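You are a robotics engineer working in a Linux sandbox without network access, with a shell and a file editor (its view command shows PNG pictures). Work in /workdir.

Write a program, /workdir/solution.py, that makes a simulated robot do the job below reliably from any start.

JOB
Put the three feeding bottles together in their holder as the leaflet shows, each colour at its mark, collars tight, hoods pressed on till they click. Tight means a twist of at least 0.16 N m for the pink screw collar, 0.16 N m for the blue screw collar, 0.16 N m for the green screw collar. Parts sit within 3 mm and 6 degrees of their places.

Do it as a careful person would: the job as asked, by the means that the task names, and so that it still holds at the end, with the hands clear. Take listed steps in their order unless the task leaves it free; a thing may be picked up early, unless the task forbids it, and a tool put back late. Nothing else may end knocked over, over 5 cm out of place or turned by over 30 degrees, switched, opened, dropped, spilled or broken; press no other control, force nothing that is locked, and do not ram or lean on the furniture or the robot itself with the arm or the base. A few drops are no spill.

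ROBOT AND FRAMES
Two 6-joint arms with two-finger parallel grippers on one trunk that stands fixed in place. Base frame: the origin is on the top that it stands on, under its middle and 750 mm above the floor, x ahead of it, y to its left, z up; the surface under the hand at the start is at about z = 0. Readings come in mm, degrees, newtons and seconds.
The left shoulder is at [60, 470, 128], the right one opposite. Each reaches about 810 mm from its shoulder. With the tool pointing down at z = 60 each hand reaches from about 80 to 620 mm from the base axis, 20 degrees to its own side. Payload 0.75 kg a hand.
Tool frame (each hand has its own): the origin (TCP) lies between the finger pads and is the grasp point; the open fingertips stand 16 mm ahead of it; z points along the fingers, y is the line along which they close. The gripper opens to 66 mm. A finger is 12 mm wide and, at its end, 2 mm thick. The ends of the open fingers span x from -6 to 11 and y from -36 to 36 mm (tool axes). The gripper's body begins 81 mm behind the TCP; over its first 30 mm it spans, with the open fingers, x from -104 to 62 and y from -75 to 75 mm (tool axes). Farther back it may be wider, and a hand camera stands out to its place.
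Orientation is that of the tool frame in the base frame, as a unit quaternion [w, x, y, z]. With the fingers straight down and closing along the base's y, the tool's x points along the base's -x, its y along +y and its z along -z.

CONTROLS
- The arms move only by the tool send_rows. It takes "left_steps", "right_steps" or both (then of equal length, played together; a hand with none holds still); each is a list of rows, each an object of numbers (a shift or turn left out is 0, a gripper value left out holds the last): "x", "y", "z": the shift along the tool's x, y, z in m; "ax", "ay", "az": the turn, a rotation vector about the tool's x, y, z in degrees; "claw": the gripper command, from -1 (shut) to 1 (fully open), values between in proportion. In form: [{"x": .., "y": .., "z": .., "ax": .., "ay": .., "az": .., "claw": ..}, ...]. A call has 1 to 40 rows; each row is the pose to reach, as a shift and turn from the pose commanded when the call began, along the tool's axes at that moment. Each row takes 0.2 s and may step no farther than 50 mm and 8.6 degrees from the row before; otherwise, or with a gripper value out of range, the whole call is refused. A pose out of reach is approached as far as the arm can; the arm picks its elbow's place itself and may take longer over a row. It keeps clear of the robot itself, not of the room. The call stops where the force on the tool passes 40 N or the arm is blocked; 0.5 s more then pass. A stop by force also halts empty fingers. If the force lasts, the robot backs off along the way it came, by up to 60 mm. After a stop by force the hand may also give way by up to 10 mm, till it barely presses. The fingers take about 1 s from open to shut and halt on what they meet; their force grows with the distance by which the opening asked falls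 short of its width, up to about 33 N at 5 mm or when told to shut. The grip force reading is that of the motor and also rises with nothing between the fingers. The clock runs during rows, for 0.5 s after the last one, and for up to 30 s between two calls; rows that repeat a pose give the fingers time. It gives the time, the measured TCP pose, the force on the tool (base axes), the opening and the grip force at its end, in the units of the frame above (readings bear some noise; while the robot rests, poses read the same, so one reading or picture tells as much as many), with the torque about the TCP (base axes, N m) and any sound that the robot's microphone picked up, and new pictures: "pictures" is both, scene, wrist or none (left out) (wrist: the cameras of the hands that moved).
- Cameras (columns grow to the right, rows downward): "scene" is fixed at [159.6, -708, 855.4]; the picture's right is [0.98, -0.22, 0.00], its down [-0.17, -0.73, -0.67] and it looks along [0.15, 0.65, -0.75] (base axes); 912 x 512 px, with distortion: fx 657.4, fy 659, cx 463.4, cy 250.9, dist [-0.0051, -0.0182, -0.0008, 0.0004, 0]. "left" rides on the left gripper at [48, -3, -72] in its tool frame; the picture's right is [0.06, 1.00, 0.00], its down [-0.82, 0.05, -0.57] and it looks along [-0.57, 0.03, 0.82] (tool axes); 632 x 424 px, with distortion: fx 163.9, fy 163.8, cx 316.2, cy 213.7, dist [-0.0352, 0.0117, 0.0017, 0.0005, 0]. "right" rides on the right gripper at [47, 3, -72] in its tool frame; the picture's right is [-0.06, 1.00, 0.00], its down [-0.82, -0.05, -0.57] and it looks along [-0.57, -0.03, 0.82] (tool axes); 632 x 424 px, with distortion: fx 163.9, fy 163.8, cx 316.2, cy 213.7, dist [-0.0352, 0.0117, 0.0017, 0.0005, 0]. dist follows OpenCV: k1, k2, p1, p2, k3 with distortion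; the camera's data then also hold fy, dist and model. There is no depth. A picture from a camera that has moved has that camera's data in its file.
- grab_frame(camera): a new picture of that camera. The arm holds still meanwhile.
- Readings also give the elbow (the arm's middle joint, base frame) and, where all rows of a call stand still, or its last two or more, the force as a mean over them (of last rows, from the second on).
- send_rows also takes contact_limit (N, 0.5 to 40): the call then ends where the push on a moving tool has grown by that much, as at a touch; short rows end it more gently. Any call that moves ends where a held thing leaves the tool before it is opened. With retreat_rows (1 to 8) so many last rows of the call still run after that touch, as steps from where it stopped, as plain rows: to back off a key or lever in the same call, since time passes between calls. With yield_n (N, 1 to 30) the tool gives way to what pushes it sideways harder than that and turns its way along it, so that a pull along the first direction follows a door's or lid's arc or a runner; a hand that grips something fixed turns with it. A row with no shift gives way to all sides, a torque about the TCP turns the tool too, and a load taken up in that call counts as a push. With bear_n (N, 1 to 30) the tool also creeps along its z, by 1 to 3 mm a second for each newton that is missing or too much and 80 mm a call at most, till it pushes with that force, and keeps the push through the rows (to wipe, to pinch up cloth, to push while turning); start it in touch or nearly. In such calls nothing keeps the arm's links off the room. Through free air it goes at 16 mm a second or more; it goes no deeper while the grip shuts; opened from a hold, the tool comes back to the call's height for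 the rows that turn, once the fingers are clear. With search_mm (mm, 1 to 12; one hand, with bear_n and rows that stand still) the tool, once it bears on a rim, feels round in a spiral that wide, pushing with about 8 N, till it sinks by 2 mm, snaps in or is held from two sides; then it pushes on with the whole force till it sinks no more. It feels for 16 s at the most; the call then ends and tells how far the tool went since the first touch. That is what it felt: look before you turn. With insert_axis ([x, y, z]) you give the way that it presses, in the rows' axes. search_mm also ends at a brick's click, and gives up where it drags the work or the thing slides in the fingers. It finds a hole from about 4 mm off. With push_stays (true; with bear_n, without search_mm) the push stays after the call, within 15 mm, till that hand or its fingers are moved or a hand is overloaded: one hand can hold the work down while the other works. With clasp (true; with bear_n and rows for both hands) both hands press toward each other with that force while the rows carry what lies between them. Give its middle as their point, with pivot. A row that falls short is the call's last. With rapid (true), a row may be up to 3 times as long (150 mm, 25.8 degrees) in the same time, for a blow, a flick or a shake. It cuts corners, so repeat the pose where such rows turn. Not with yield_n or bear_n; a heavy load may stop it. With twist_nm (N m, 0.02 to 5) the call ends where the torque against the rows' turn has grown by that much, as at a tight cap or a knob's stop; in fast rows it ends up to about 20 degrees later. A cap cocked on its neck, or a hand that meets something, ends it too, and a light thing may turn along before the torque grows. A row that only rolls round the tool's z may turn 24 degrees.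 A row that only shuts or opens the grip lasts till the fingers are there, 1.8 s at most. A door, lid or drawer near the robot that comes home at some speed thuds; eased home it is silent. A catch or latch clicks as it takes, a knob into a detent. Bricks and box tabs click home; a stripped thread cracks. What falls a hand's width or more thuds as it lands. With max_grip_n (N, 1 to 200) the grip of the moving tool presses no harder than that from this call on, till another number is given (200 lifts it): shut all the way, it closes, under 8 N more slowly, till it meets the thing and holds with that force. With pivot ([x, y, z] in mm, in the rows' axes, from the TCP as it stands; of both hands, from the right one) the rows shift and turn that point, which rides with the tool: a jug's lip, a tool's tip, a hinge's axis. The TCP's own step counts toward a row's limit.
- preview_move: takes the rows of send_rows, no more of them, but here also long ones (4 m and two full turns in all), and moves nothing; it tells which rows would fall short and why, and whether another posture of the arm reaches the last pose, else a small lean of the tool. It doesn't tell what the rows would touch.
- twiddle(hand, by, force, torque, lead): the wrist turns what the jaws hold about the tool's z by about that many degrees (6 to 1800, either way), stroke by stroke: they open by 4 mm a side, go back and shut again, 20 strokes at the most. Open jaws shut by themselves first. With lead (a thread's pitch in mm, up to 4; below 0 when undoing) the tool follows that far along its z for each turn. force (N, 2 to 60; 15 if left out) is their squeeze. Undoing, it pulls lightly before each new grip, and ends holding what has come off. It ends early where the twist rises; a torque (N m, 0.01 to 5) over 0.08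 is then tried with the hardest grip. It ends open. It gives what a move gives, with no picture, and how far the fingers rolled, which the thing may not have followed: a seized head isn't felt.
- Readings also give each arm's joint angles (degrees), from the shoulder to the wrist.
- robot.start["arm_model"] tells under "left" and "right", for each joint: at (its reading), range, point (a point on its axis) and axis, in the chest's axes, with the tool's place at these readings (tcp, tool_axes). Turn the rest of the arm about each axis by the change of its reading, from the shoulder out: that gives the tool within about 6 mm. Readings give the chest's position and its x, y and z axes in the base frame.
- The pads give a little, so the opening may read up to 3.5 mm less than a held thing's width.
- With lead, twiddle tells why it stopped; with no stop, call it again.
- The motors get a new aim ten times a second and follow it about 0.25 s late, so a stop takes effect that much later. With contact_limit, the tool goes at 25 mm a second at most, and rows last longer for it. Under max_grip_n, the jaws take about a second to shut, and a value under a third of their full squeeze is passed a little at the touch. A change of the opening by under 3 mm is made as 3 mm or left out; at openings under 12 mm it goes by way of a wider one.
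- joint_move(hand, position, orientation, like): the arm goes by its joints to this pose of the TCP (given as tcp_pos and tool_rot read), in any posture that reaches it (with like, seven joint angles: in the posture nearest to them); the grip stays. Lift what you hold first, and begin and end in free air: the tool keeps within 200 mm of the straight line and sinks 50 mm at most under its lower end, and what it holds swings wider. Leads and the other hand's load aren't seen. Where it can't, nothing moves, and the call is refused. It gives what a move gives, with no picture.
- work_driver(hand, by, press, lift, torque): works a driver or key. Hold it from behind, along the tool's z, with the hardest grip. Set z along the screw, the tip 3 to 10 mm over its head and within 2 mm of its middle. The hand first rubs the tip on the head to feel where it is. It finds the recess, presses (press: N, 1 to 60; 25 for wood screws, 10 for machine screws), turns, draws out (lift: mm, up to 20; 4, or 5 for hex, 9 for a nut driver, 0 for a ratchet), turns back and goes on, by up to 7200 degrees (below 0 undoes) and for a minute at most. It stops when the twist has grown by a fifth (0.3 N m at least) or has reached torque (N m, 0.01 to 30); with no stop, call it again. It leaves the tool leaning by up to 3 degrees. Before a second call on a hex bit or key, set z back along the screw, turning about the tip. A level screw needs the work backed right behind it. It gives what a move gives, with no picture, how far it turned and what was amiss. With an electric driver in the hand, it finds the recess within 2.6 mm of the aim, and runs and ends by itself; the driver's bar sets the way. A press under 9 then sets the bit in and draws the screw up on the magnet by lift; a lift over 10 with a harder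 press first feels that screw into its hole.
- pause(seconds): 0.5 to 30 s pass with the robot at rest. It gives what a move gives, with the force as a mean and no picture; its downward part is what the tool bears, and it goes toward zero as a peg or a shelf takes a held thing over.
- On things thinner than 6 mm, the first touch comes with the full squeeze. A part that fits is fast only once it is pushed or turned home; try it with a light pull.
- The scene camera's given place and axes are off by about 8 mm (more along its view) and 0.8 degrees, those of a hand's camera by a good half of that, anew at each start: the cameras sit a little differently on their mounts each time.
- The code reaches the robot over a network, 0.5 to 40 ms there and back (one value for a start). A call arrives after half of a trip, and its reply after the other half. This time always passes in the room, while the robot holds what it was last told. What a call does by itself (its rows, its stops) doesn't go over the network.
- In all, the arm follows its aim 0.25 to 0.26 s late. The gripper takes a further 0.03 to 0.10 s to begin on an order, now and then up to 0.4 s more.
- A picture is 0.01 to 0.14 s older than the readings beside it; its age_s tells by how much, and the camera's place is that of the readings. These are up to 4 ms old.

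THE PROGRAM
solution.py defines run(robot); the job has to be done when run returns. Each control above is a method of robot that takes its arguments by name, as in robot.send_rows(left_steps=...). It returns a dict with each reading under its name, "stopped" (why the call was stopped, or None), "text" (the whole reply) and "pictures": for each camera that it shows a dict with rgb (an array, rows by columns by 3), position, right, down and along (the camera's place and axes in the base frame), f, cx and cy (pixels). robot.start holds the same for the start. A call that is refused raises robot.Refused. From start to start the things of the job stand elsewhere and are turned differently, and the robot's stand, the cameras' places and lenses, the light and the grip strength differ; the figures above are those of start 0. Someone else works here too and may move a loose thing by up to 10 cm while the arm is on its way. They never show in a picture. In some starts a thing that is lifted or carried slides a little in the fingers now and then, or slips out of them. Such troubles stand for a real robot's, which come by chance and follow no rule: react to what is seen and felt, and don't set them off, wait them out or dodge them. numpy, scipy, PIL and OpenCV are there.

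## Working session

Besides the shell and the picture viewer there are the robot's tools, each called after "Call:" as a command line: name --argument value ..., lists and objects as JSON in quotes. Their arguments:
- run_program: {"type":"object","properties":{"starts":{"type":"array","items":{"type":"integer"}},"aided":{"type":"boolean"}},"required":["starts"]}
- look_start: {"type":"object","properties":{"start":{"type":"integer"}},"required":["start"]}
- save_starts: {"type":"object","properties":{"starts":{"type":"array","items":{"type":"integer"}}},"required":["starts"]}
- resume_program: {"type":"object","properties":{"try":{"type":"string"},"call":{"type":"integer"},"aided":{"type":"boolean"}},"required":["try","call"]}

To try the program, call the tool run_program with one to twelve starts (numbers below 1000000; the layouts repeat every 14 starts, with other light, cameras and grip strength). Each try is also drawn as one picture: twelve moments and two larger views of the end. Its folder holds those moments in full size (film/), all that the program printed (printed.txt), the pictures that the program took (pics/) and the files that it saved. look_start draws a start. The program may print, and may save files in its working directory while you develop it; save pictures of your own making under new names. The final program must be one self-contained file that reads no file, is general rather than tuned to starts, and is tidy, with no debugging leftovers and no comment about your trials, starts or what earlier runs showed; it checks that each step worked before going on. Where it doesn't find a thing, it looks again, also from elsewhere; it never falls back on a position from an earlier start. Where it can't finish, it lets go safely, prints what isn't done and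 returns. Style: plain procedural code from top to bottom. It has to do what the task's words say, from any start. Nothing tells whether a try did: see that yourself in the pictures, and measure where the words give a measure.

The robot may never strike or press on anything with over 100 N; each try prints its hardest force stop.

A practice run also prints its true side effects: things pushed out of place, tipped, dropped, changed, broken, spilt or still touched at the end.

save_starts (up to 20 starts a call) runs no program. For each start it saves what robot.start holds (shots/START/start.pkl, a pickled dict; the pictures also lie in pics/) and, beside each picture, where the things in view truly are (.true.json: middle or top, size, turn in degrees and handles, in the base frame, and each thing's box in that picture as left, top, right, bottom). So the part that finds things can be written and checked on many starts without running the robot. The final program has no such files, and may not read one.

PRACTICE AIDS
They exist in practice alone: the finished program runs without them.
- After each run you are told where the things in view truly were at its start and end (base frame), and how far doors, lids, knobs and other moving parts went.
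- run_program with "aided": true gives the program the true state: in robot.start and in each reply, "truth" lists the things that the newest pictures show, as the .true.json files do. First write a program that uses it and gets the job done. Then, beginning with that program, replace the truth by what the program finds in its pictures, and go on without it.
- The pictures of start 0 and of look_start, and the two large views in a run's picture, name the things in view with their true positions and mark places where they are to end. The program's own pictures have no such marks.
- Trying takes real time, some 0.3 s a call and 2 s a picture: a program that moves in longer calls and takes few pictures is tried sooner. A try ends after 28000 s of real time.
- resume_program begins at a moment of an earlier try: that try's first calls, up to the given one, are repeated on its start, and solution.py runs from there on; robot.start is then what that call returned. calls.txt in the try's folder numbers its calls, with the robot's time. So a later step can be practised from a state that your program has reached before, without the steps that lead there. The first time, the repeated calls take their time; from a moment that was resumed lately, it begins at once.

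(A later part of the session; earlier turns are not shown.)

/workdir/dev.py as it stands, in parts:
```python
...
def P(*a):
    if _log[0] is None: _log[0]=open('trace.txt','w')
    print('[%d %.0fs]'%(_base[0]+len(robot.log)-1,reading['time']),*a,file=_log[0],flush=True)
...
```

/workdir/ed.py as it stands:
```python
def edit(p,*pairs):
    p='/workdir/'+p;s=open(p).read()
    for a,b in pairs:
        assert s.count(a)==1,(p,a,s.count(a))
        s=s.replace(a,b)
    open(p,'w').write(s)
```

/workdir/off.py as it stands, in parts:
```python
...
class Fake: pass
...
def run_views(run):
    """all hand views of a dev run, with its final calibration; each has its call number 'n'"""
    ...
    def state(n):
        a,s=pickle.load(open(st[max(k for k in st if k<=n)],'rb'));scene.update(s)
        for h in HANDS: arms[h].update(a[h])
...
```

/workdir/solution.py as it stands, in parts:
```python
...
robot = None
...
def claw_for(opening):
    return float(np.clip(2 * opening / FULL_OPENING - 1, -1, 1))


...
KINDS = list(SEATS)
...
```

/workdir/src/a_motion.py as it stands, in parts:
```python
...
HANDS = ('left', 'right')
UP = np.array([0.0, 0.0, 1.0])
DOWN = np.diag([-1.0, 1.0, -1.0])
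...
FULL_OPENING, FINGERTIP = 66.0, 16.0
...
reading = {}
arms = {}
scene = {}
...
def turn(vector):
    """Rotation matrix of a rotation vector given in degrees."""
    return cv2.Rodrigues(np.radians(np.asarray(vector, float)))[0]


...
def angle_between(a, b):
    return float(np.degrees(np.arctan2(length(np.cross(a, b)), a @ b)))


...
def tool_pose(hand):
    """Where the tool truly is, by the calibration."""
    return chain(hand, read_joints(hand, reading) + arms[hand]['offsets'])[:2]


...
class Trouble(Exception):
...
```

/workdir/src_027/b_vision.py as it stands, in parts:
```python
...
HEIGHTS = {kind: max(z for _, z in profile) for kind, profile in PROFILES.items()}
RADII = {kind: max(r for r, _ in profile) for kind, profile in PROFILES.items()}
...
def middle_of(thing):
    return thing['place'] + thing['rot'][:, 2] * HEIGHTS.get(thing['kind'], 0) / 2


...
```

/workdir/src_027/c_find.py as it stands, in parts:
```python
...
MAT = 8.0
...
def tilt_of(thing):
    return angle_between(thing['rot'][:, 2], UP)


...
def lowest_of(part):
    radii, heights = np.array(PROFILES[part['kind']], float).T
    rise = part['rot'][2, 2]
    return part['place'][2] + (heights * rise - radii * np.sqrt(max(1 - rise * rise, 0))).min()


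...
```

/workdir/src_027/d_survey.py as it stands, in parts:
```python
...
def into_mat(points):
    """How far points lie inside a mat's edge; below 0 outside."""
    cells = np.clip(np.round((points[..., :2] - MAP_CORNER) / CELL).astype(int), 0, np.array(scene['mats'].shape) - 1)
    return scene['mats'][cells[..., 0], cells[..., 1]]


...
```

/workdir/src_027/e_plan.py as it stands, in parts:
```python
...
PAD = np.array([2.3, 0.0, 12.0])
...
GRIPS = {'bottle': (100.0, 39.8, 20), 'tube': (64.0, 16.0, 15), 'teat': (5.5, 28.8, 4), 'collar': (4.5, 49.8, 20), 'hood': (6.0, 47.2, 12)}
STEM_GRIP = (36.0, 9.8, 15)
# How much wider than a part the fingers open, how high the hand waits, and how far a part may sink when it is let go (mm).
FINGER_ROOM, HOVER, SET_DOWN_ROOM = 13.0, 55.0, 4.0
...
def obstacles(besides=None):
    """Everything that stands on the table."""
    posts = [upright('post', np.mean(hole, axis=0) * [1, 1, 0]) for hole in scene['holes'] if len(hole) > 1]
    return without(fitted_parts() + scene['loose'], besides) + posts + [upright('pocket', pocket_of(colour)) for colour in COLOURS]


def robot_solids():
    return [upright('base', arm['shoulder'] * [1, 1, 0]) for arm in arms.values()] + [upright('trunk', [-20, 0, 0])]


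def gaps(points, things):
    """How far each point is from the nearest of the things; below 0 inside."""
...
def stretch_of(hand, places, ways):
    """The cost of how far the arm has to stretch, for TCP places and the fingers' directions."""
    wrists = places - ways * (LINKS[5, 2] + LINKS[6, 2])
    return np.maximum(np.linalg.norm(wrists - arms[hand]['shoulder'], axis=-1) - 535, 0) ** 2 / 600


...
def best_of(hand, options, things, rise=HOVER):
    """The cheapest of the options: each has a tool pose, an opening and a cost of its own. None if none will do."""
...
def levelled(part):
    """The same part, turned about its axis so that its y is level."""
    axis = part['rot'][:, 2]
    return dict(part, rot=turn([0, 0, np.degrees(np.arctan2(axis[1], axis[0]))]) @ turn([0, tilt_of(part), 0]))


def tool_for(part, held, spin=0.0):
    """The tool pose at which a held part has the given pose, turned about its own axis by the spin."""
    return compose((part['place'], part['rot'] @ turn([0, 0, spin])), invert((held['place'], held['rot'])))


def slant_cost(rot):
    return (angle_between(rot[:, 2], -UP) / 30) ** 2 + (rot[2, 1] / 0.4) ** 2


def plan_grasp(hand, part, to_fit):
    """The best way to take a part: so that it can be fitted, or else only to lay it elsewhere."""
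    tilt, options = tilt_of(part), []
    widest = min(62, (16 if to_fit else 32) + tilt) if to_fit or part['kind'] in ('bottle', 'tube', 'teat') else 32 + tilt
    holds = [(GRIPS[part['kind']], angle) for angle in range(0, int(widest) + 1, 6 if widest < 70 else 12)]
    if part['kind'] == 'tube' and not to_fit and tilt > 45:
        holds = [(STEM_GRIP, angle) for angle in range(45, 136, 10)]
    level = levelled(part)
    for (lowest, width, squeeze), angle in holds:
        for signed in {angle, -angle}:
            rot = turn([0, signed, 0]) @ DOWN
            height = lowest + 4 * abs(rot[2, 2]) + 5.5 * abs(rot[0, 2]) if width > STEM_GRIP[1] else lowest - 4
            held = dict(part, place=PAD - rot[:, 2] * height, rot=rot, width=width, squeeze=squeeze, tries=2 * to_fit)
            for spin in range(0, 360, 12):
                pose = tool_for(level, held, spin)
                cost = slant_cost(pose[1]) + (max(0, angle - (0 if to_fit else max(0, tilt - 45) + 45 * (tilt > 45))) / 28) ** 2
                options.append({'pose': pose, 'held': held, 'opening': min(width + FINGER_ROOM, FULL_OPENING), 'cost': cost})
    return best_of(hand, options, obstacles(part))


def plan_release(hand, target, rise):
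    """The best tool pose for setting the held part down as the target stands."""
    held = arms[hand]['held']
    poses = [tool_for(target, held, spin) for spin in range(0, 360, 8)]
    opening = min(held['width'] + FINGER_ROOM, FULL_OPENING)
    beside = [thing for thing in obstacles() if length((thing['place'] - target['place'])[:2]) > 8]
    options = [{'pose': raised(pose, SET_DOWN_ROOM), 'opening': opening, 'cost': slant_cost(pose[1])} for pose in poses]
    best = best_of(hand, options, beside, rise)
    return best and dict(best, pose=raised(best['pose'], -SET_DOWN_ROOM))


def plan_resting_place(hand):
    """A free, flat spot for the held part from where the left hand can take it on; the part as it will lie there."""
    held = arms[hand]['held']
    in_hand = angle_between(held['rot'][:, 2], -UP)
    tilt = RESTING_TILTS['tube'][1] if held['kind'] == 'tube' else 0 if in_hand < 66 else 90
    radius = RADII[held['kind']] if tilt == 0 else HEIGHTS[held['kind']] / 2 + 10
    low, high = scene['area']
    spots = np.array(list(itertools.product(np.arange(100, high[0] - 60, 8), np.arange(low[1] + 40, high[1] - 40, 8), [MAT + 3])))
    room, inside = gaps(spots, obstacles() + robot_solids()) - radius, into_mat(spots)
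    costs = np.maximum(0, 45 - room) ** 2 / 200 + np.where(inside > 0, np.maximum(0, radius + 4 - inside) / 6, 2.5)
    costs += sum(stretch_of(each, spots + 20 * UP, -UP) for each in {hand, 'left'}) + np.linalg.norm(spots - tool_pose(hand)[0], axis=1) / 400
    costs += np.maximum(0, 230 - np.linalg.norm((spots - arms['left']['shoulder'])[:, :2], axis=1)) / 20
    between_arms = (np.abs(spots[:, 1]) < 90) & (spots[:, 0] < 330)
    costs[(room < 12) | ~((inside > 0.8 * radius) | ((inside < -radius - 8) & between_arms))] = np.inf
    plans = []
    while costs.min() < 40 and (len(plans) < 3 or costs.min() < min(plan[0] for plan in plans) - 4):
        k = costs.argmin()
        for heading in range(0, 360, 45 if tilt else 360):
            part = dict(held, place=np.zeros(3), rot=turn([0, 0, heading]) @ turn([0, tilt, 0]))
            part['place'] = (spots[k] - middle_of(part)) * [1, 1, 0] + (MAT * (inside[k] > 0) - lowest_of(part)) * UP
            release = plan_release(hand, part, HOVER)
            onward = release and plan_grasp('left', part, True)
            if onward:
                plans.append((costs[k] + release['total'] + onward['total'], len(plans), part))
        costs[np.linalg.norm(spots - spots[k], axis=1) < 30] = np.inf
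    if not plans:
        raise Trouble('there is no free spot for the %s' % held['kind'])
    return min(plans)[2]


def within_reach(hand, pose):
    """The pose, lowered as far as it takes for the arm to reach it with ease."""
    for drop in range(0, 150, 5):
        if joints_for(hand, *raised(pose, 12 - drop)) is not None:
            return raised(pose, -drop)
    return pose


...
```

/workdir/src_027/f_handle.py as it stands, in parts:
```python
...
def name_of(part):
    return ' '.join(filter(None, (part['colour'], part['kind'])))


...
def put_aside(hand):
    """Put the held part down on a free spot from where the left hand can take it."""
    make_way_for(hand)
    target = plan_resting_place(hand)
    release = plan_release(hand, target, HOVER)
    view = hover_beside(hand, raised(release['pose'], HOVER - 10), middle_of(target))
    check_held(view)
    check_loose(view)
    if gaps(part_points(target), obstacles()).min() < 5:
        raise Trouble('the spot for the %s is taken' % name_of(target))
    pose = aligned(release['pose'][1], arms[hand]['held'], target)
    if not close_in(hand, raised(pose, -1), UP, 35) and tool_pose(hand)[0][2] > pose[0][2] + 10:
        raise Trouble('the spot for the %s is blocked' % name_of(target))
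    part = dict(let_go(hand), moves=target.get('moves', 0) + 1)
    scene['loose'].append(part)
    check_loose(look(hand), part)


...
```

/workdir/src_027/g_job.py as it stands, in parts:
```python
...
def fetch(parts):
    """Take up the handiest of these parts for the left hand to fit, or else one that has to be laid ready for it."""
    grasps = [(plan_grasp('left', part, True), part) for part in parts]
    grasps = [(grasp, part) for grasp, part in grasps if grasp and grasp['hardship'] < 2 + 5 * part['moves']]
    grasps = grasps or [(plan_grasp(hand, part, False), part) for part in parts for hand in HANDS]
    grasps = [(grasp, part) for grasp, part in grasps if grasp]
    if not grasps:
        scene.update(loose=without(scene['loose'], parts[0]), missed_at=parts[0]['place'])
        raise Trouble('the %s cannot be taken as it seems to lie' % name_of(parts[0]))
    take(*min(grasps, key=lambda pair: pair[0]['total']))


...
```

```bash
cd /workdir && python3 - <<'E'
from ed import edit
edit('src/e_plan.py',
('''STEM_GRIP = (36.0, 9.8, 15)
''','''# The same for the long parts when they lie, with the height of the pads' middle.
SIDE_GRIPS = {'bottle': (55.0, 51.2, 20), 'tube': (32.0, 9.8, 15)}
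# The tilts at which a part may be laid down, each with the cost of the handling that it still needs then.
LAYINGS = {'bottle': {0: 0, 90: 7, 180: 14}, 'tube': {75: 0, 45: 5}, 'teat': {0: 0, 20: 1, 110: 8},
           'collar': {0: 0, 90: 7, 180: 14}, 'hood': {0: 0, 98: 7, 180: 14}}
'''))
s=open('src/e_plan.py').read()
a=s.index('def plan_grasp(');b=s.index('def plan_release(')
s=s[:a]+'''def can_be_fitted(part):
    """Whether a part can go to its place from how it lies, without being stood up first."""
    return part['kind'] == 'tube' or tilt_of(part) < 45


def layings(held):
    """The costs and tilts at which a held part can be laid down, the cheapest first. Those that make no headway get dearer."""
    in_hand = angle_between(held['rot'][:, 2], -UP)
    return sorted((((in_hand - tilt) / 30) ** 2 + onward * (1 + 0.5 * held['moves'] * (tilt > held['lay_at'] - 30)), tilt)
                  for tilt, onward in LAYINGS[held['kind']].items() if abs(in_hand - tilt) < 58)


def plan_grasp(hand, part, to_fit):
    """The best way to take a part: so that it can be fitted, or else to lay it elsewhere. Off the mats, clutter may be near."""
    tilt, level, options = tilt_of(part), levelled(part), []
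    by_side = part['kind'] in SIDE_GRIPS and tilt > 45 and not to_fit
    lowest, width, squeeze = (SIDE_GRIPS if by_side else GRIPS)[part['kind']]
    wariness = 3 if tilt > 45 and not to_fit and into_mat(middle_of(part)) < 0 else 1
    for angle in range(-174, 181, 6):
        if not tilt - 60 < abs(angle) < (min(62, tilt + 16) if to_fit else tilt + 32):
            continue
        rot = turn([0, angle, 0]) @ DOWN
        height = lowest if by_side else lowest + 4 * abs(rot[2, 2]) + 5.5 * abs(rot[0, 2])
        held = dict(part, place=PAD - rot[:, 2] * height, rot=rot, width=width, squeeze=squeeze, tries=2 * to_fit, lay_at=tilt)
        for onward, _ in [((angle / 28) ** 2, 0)] if to_fit else layings(held)[:1]:
            for spin in range(0, 360, 12):
                pose = tool_for(level, held, spin)
                options.append({'pose': pose, 'held': held, 'opening': min(width + FINGER_ROOM, FULL_OPENING),
                                'cost': wariness * slant_cost(pose[1]) + onward})
    return best_of(hand, options, obstacles(part)) if options else None


'''+s[b:]
a=s.index('def plan_resting_place(');b=s.index('def within_reach(')
s=s[:a]+'''def plan_resting_place(hand, tilt):
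    """The held part as it will lie, at that tilt, on a free, flat spot from where the left hand can take it on; or None."""
    held = arms[hand]['held']
    radius = RADII[held['kind']] if tilt < 45 else HEIGHTS[held['kind']] / 2 + 10
    low, high = scene['area']
    spots = np.array(list(itertools.product(np.arange(100, high[0] - 60, 8), np.arange(low[1] + 40, high[1] - 40, 8), [MAT + 3])))
    room, inside = gaps(spots, obstacles() + robot_solids()) - radius, into_mat(spots)
    costs = np.maximum(0, 45 - room) ** 2 / 200 + np.where(inside > 0, np.maximum(0, radius + 4 - inside) / 6, 2.5)
    costs += sum(stretch_of(each, spots + 20 * UP, -UP) for each in {hand, 'left'}) + np.linalg.norm(spots - tool_pose(hand)[0], axis=1) / 400
    costs += np.maximum(0, 230 - np.linalg.norm((spots - arms['left']['shoulder'])[:, :2], axis=1)) / 20
    between_arms = (np.abs(spots[:, 1]) < 90) & (spots[:, 0] < 330)
    costs[(room < 12) | ~((inside > 0.8 * radius) | ((inside < -radius - 8) & between_arms))] = np.inf
    plans = []
    while costs.min() < 40 and (len(plans) < 3 or costs.min() < min(plan[0] for plan in plans) - 4):
        k = costs.argmin()
        for heading in range(0, 360, 45 if tilt % 180 else 360):
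            part = dict(held, place=np.zeros(3), rot=turn([0, 0, heading]) @ turn([0, tilt, 0]), moves=held['moves'] + 1)
            part['place'] = (spots[k] - middle_of(part)) * [1, 1, 0] + (MAT * (inside[k] > 0) - lowest_of(part)) * UP
            release = plan_release(hand, part, HOVER)
            onward = release and plan_grasp('left', part, can_be_fitted(part))
            if onward:
                plans.append((costs[k] + release['total'] + onward['total'], len(plans), part))
        costs[np.linalg.norm(spots - spots[k], axis=1) < 30] = np.inf
    return min(plans)[2] if plans else None


'''+s[b:]
open('src/e_plan.py','w').write(s)
edit('src/f_handle.py',
('''    target = plan_resting_place(hand)
    release =''','''    target = next(filter(None, (plan_resting_place(hand, tilt) for _, tilt in layings(arms[hand]['held']))), None)
    if not target:
        raise Trouble('there is no free spot for the %s' % name_of(arms[hand]['held']))
    release ='''),
("moves=target.get('moves', 0) + 1)","moves=target['moves'])"))
edit('src/g_job.py',
("    grasps = [(plan_grasp('left', part, True), part) for part in parts]\n","    grasps = [(plan_grasp('left', part, True), part) for part in parts if can_be_fitted(part)]\n"))
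E
cat > t22.py <<'E'
exec(open("off.py").read())
cv2.setNumThreads(1)
V=run_views('027_start207');V.state(int(sys.argv[1]));scene['not_found']=[]
reading.update(V.log[int(sys.argv[1])])
for h in HANDS: arms[h]['held']=None
def rest(kind,xy,tilt,head):
    p=dict(kind=kind,colour=None if kind in('tube','teat') else 'pink',place=np.zeros(3),rot=turn([0,0,head])@turn([0,tilt,0]),moves=0)
    m=np.r_[xy,0.];p['place']=(m-middle_of(p))*[1,1,0]+(MAT*(into_mat(m)>0)-lowest_of(p))*UP;return p
for kind,xy,tilt,head in eval(sys.argv[2]):
    p=rest(kind,xy,tilt,head);print('---',kind,xy,tilt,head)
    for it in range(6):
        t0=time.time()
        g=can_be_fitted(p) and plan_grasp('left',p,True)
        if g and g['hardship']<2+5*p['moves']: print('   fit a%.0f h%.1f'%(angle_between(g['held']['rot'][:,2],-UP),g['hardship']));break
        gs=[g for g in (plan_grasp(h,p,False) for h in HANDS) if g]
        if not gs: print('   NO GRASP');break
        g=min(gs,key=lambda g:g['total']);h=g['hand'];arms[h]['held']=g['held'];t1=time.time()
        t=next(filter(None,(plan_resting_place(h,tl) for _,tl in layings(g['held']))),None)
        r=t and plan_release(h,t,HOVER)
        print('  ',h,'a%.0f slant%.0f h%.1f'%(angle_between(g['held']['rot'][:,2],-UP),angle_between(g['pose'][1][:,2],-UP),g['hardship']),'->',t and '%s t%.0f slant%.0f h%.1f'%(middle_of(t),tilt_of(t),angle_between(r['pose'][1][:,2],-UP),r['hardship']),'%.0fs %.0fs'%(t1-t0,time.time()-t1),flush=True)
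        arms[h]['held']=None
        if not t: break
        p=t
        if kind=='teat' and tilt_of(p)<30: p=dict(rest(kind,middle_of(p)[:2],0,0),moves=p['moves'])
E
grep -n "TAKE" runs/027_start207/trace.txt | cut -c1-70 | head -30
```

```text
18:[39 86s] TAKE left blue bottle [374.3 371.8  63.4] t0.4 s0.83/1.00 
31:[67 159s] TAKE left pink bottle [342.5 449.7  62.8] t0.6 s0.79/1.00
43:[90 192s] TAKE left green bottle [374.6 521.4  63.2] t0.5 s0.81/1.0
55:[115 231s] TAKE left tube [253.1 489.7  45.6] t0.5 s0.80/1.00 a0 h0
68:[142 271s] TAKE left tube [160.  351.8  13.7] t75.3 s0.84/1.00 a36 
82:[168 315s] TAKE left tube [212.6 466.   19.9] t73.9 s0.76/1.00 a65 
93:[189 349s] TAKE left tube [356.9 473.5  21.3] t75.8 s0.82/0.69 a36 
107:[216 390s] TAKE left teat [234.9 -15.1  28.1] t0.3 s0.74/1.00 a0 h
120:[239 422s] TAKE left teat [ 189.6 -103.8   27.5] t0.6 s0.82/1.00 a
135:[270 467s] TAKE right teat [ 226.2 -166.1   27.6] t0.3 s0.86/1.00 
147:[297 504s] TAKE left teat [211.9 -34.5  27.6] t0.4 s0.88/1.00 a0 h
163:[331 552s] TAKE left blue collar [300.9 -42.5  21.6] t0.8 s0.80/1.
195:[390 648s] TAKE right green collar [ 295.4 -117.2   22. ] t0.5 s0.
208:[419 688s] TAKE left green collar [210.2 -34.3  21. ] t0.9 s0.79/1
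239:[481 791s] TAKE right pink collar [ 307.5 -188.7   21.8] t0.9 s0.8
250:[505 824s] TAKE left pink collar [211.5 -34.8  20.5] t0.5 s0.83/1.
280:[561 921s] TAKE right blue hood [ 379.7 -197.7   28.8] t0.8 s0.88/
292:[586 956s] TAKE left blue hood [234.6 -22.9  29.5] t0.7 s0.84/1.00
318:[634 1032s] TAKE right pink hood [ 384.7 -123.3   29.1] t0.1 s0.86
330:[661 1073s] TAKE left pink hood [234.  -25.4  29.4] t1.1 s0.81/1.0
354:[706 1146s] TAKE right green hood [390.1 -48.5  28.6] t0.6 s0.83/1
366:[734 1187s] TAKE left green hood [235.7 -25.1  29.4] t0.8 s0.85/1.
```

```bash
cd /workdir && (python3 t22.py 239 "[('teat',(466,334),110,0),('teat',(300,400),110,90),('teat',(150,30),110,200),('bottle',(300,400),90,0),('bottle',(300,400),180,0),('tube',(440,330),75,0),('teat',(300,200),110,90)]" > o1.txt 2>&1 &
python3 t22.py 331 "[('collar',(220,-120),180,0),('collar',(220,-120),90,0),('collar',(330,60),180,0),('hood',(180,-120),180,0),('hood',(300,400),98,30),('collar',(160,190),180,0),('collar',(120,-50),90,60)]" > o2.txt 2>&1; wait); cat o1.txt o2.txt
```

```text
--- teat (466, 334) 110 0
   left a132 slant22 h3.3 -> [372.   398.26  20.24] t110 slant22 h0.4 0s 33s
   left a66 slant44 h0.5 -> [372.   358.26  32.96] t20 slant46 h0.8 0s 4s
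   fit a0 h0.5
--- teat (300, 400) 110 90
   left a102 slant14 h0.7 -> [372.   398.26  20.24] t110 slant8 h0.4 0s 26s
   left a66 slant44 h0.5 -> [372.   358.26  32.96] t20 slant46 h0.8 0s 4s
   fit a0 h0.5
--- teat (150, 30) 110 200
   left a114 slant4 h0.7 -> [372.   398.26  20.24] t110 slant4 h0.5 0s 19s
   left a66 slant44 h0.5 -> [372.   358.26  32.96] t20 slant46 h0.8 0s 2s
   fit a0 h0.5
--- bottle (300, 400) 90 0
   left a54 slant36 h1.4 -> [372.   398.26  64.  ] t0 slant54 h0.7 0s 1s
   fit a0 h0.1
--- bottle (300, 400) 180 0
   left a138 slant42 h0.3 -> [364.   406.26  33.6 ] t90 slant49 h0.6 0s 2s
   left a48 slant42 h0.5 -> [372.   366.26  64.  ] t0 slant48 h0.7 0s 0s
   fit a0 h0.1
--- tube (440, 330) 75 0
   left a90 slant15 h1.9 -> [364.   382.26  21.87] t75 slant16 h0.5 0s 5s
   fit a42 h0.4
--- teat (300, 200) 110 90
   NO GRASP
--- collar (220, -120) 180 0
   right a138 slant42 h0.5 -> [204.   -33.74  33.1 ] t90 slant48 h1.3 1s 14s
   left a54 slant36 h0.3 -> [204.   -25.74  33.1 ] t90 slant36 h0.4 0s 38s
   left a54 slant36 h0.4 -> [204.   -25.74  33.1 ] t90 slant36 h0.4 0s 31s
   left a54 slant36 h0.4 -> [204.   -25.74  33.1 ] t90 slant36 h0.4 0s 20s
   left a54 slant36 h0.4 -> [204.   -25.74  33.1 ] t90 slant36 h0.4 0s 19s
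   left a54 slant36 h0.4 -> [204.   -25.74  33.1 ] t90 slant36 h0.4 0s 21s
--- collar (220, -120) 90 0
   right a48 slant42 h1.0 -> [204.   -33.74  20.55] t0 slant48 h3.0 0s 2s
   fit a0 h0.4
--- collar (330, 60) 180 0
   left a180 slant0 h0.3 -> [340.   358.26  20.55] t180 slant0 h0.2 0s 20s
   left a138 slant42 h0.5 -> [372.   390.26  33.1 ] t90 slant48 h0.7 1s 33s
   left a48 slant42 h0.5 -> [372.   366.26  20.55] t0 slant48 h0.8 0s 2s
   fit a0 h0.5
--- hood (180, -120) 180 0
   left a144 slant36 h0.2 -> [372.   398.26  31.07] t98 slant46 h0.6 1s 26s
   left a54 slant44 h0.4 -> [372.   358.26  29.25] t0 slant54 h0.8 0s 5s
   fit a0 h0.4
--- hood (300, 400) 98 30
   left a54 slant44 h0.8 -> [372.   358.26  29.25] t0 slant54 h0.8 0s 5s
   fit a0 h0.4
--- collar (160, 190) 180 0
   left a180 slant0 h0.6 -> [340.   358.26  20.55] t180 slant0 h0.2 1s 23s
   left a138 slant42 h0.5 -> [372.   390.26  33.1 ] t90 slant48 h0.7 1s 32s
   left a48 slant42 h0.5 -> [372.   366.26  20.55] t0 slant48 h0.8 0s 1s
   fit a0 h0.5
--- collar (120, -50) 90 60
   left a54 slant36 h0.7 -> [204.   -25.74  33.1 ] t90 slant36 h0.4 0s 31s
   left a54 slant36 h0.4 -> [204.   -25.74  33.1 ] t90 slant36 h0.4 0s 32s
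   left a54 slant36 h0.4 -> [204.   -25.74  33.1 ] t90 slant36 h0.4 0s 34s
   left a54 slant36 h0.4 -> [204.   -25.74  33.1 ] t90 slant36 h0.4 0s 31s
   left a54 slant36 h0.4 -> [204.   -25.74  33.1 ] t90 slant36 h0.4 0s 39s
   left a54 slant36 h0.4 -> [204.   -25.74  33.1 ] t90 slant36 h0.4 0s 34s
```

```bash
cd /workdir && python3 - <<'E'
from ed import edit
edit('src/e_plan.py',
('''    in_hand = angle_between(held['rot'][:, 2], -UP)
    return sorted((((in_hand - tilt) / 30) ** 2 + onward * (1 + 0.5 * held['moves'] * (tilt > held['lay_at'] - 30)), tilt)
                  for tilt, onward in LAYINGS[held['kind']].items() if abs(in_hand - tilt) < 58)
''','''    in_hand, side = angle_between(held['rot'][:, 2], -UP), np.sign(held['rot'][0, 2])
    return sorted((((in_hand - tilt) / 30) ** 2 + onward * (1 + 0.5 * held['moves'] * (tilt > held['lay_at'] - 30)), tilt)
                  for tilt, onward in LAYINGS[held['kind']].items() if -SLANTS[0] < side * (in_hand - tilt) < SLANTS[1])
'''),
('''# How much wider than a part''','''# How far the hand can slant at the table, with its camera below and with its bracket below.
SLANTS = (57.0, 47.0)
# How much wider than a part'''),
("    in_hand, side = angle_between(held['rot'][:, 2], -UP), np.sign(held['rot'][0, 2])","    in_hand, side = angle_between(held['rot'][:, 2], -UP), np.copysign(1, held['rot'][0, 2])"))
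E
(python3 t22.py 239 "[('teat',(466,334),110,0),('bottle',(300,400),90,0),('bottle',(300,400),180,0),('tube',(440,330),75,0),('teat',(320,200),110,90),('teat',(300,200),110,0)]" > o1.txt 2>&1 &
python3 t22.py 331 "[('collar',(220,-120),180,0),('hood',(180,-120),180,0),('collar',(120,-50),90,60),('hood',(200,-60),98,200)]" > o2.txt 2>&1; wait); cat o1.txt o2.txt
cat > exp5.py <<'E'
"""Practice only: lets go of one part of each kind in mid-carry, to exercise the recovery."""
exec(open('/workdir/dev.py').read())
import random
_rng=[None];_plan={};_send=send;_count=[0]
def send(hand,rows,**o):
    held=arms[hand]['held']
    if _rng[0] is None:
        _rng[0]=random.Random(int(abs(robot.start['left_joint angles'][0]*1000+robot.start['pictures']['left']['f']*1e4)))
        if robot.start['time']==0: _plan.update({k:_rng[0].choice([0,1,1,2,2,3]) for k in KINDS})
    if held and held['kind'] in _plan and not o and len(rows)>4 and 'claw' not in rows[0]:
        _plan[held['kind']]-=1
        if _plan[held['kind']]<0:
            del _plan[held['kind']]
            k=_rng[0].randrange(1,len(rows)-2);rows=[dict(r) for r in rows[:k+2]];rows[max(0,k-1)]['claw']=claw_for(held['width']+14)
            arms[hand]['held']=None;_send(hand,rows);scene['missed_at']=tool_pose(hand)[0]
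            P('DROP',name_of(held),tool_pose(hand)[0])
            raise Trouble('practice drop of the '+name_of(held))
    return _send(hand,rows,**o)
E
echo "exec(open('/workdir/exp5.py').read())" > solution.py
```

```text
--- teat (466, 334) 110 0
   left a132 slant22 h3.3 -> [372.   398.26  20.24] t110 slant22 h0.4 0s 28s
   left a66 slant44 h0.5 -> [372.   358.26  32.96] t20 slant46 h0.8 0s 4s
   fit a0 h0.5
--- bottle (300, 400) 90 0
   left a54 slant36 h1.4 -> [372.   398.26  64.  ] t0 slant54 h0.7 0s 1s
   fit a0 h0.1
--- bottle (300, 400) 180 0
   left a138 slant42 h0.3 -> [364.   406.26  33.6 ] t90 slant49 h0.6 0s 3s
   left a48 slant42 h0.5 -> [372.   366.26  64.  ] t0 slant48 h0.7 0s 1s
   fit a0 h0.1
--- tube (440, 330) 75 0
   left a90 slant15 h1.9 -> [364.   382.26  21.87] t75 slant16 h0.5 0s 8s
   fit a42 h0.4
--- teat (320, 200) 110 90
   left a114 slant23 h2.4 -> [372.   398.26  20.24] t110 slant5 h0.4 1s 26s
   left a66 slant44 h0.5 -> [372.   358.26  32.96] t20 slant46 h0.8 0s 4s
   fit a0 h0.5
--- teat (300, 200) 110 0
   NO GRASP
--- collar (220, -120) 180 0
   right a138 slant42 h0.5 -> [204.   -33.74  33.1 ] t90 slant48 h1.3 1s 14s
   right a54 slant36 h0.4 -> [204.   -33.74  20.55] t0 slant54 h3.4 0s 4s
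   fit a0 h0.4
--- hood (180, -120) 180 0
   left a144 slant36 h0.2 -> [372.   398.26  31.07] t98 slant46 h0.6 1s 24s
   left a54 slant44 h0.4 -> [372.   358.26  29.25] t0 slant54 h0.8 0s 5s
   fit a0 h0.4
--- collar (120, -50) 90 60
   right a90 slant12 h0.3 -> [204.   -33.74  33.1 ] t90 slant0 h0.4 0s 3s
   right a54 slant36 h0.4 -> [204.   -33.74  20.55] t0 slant54 h3.4 0s 4s
   fit a0 h0.4
--- hood (200, -60) 98 200
   right a54 slant44 h1.2 -> [204.   -33.74  29.25] t0 slant54 h3.4 0s 4s
   fit a0 h0.4
```

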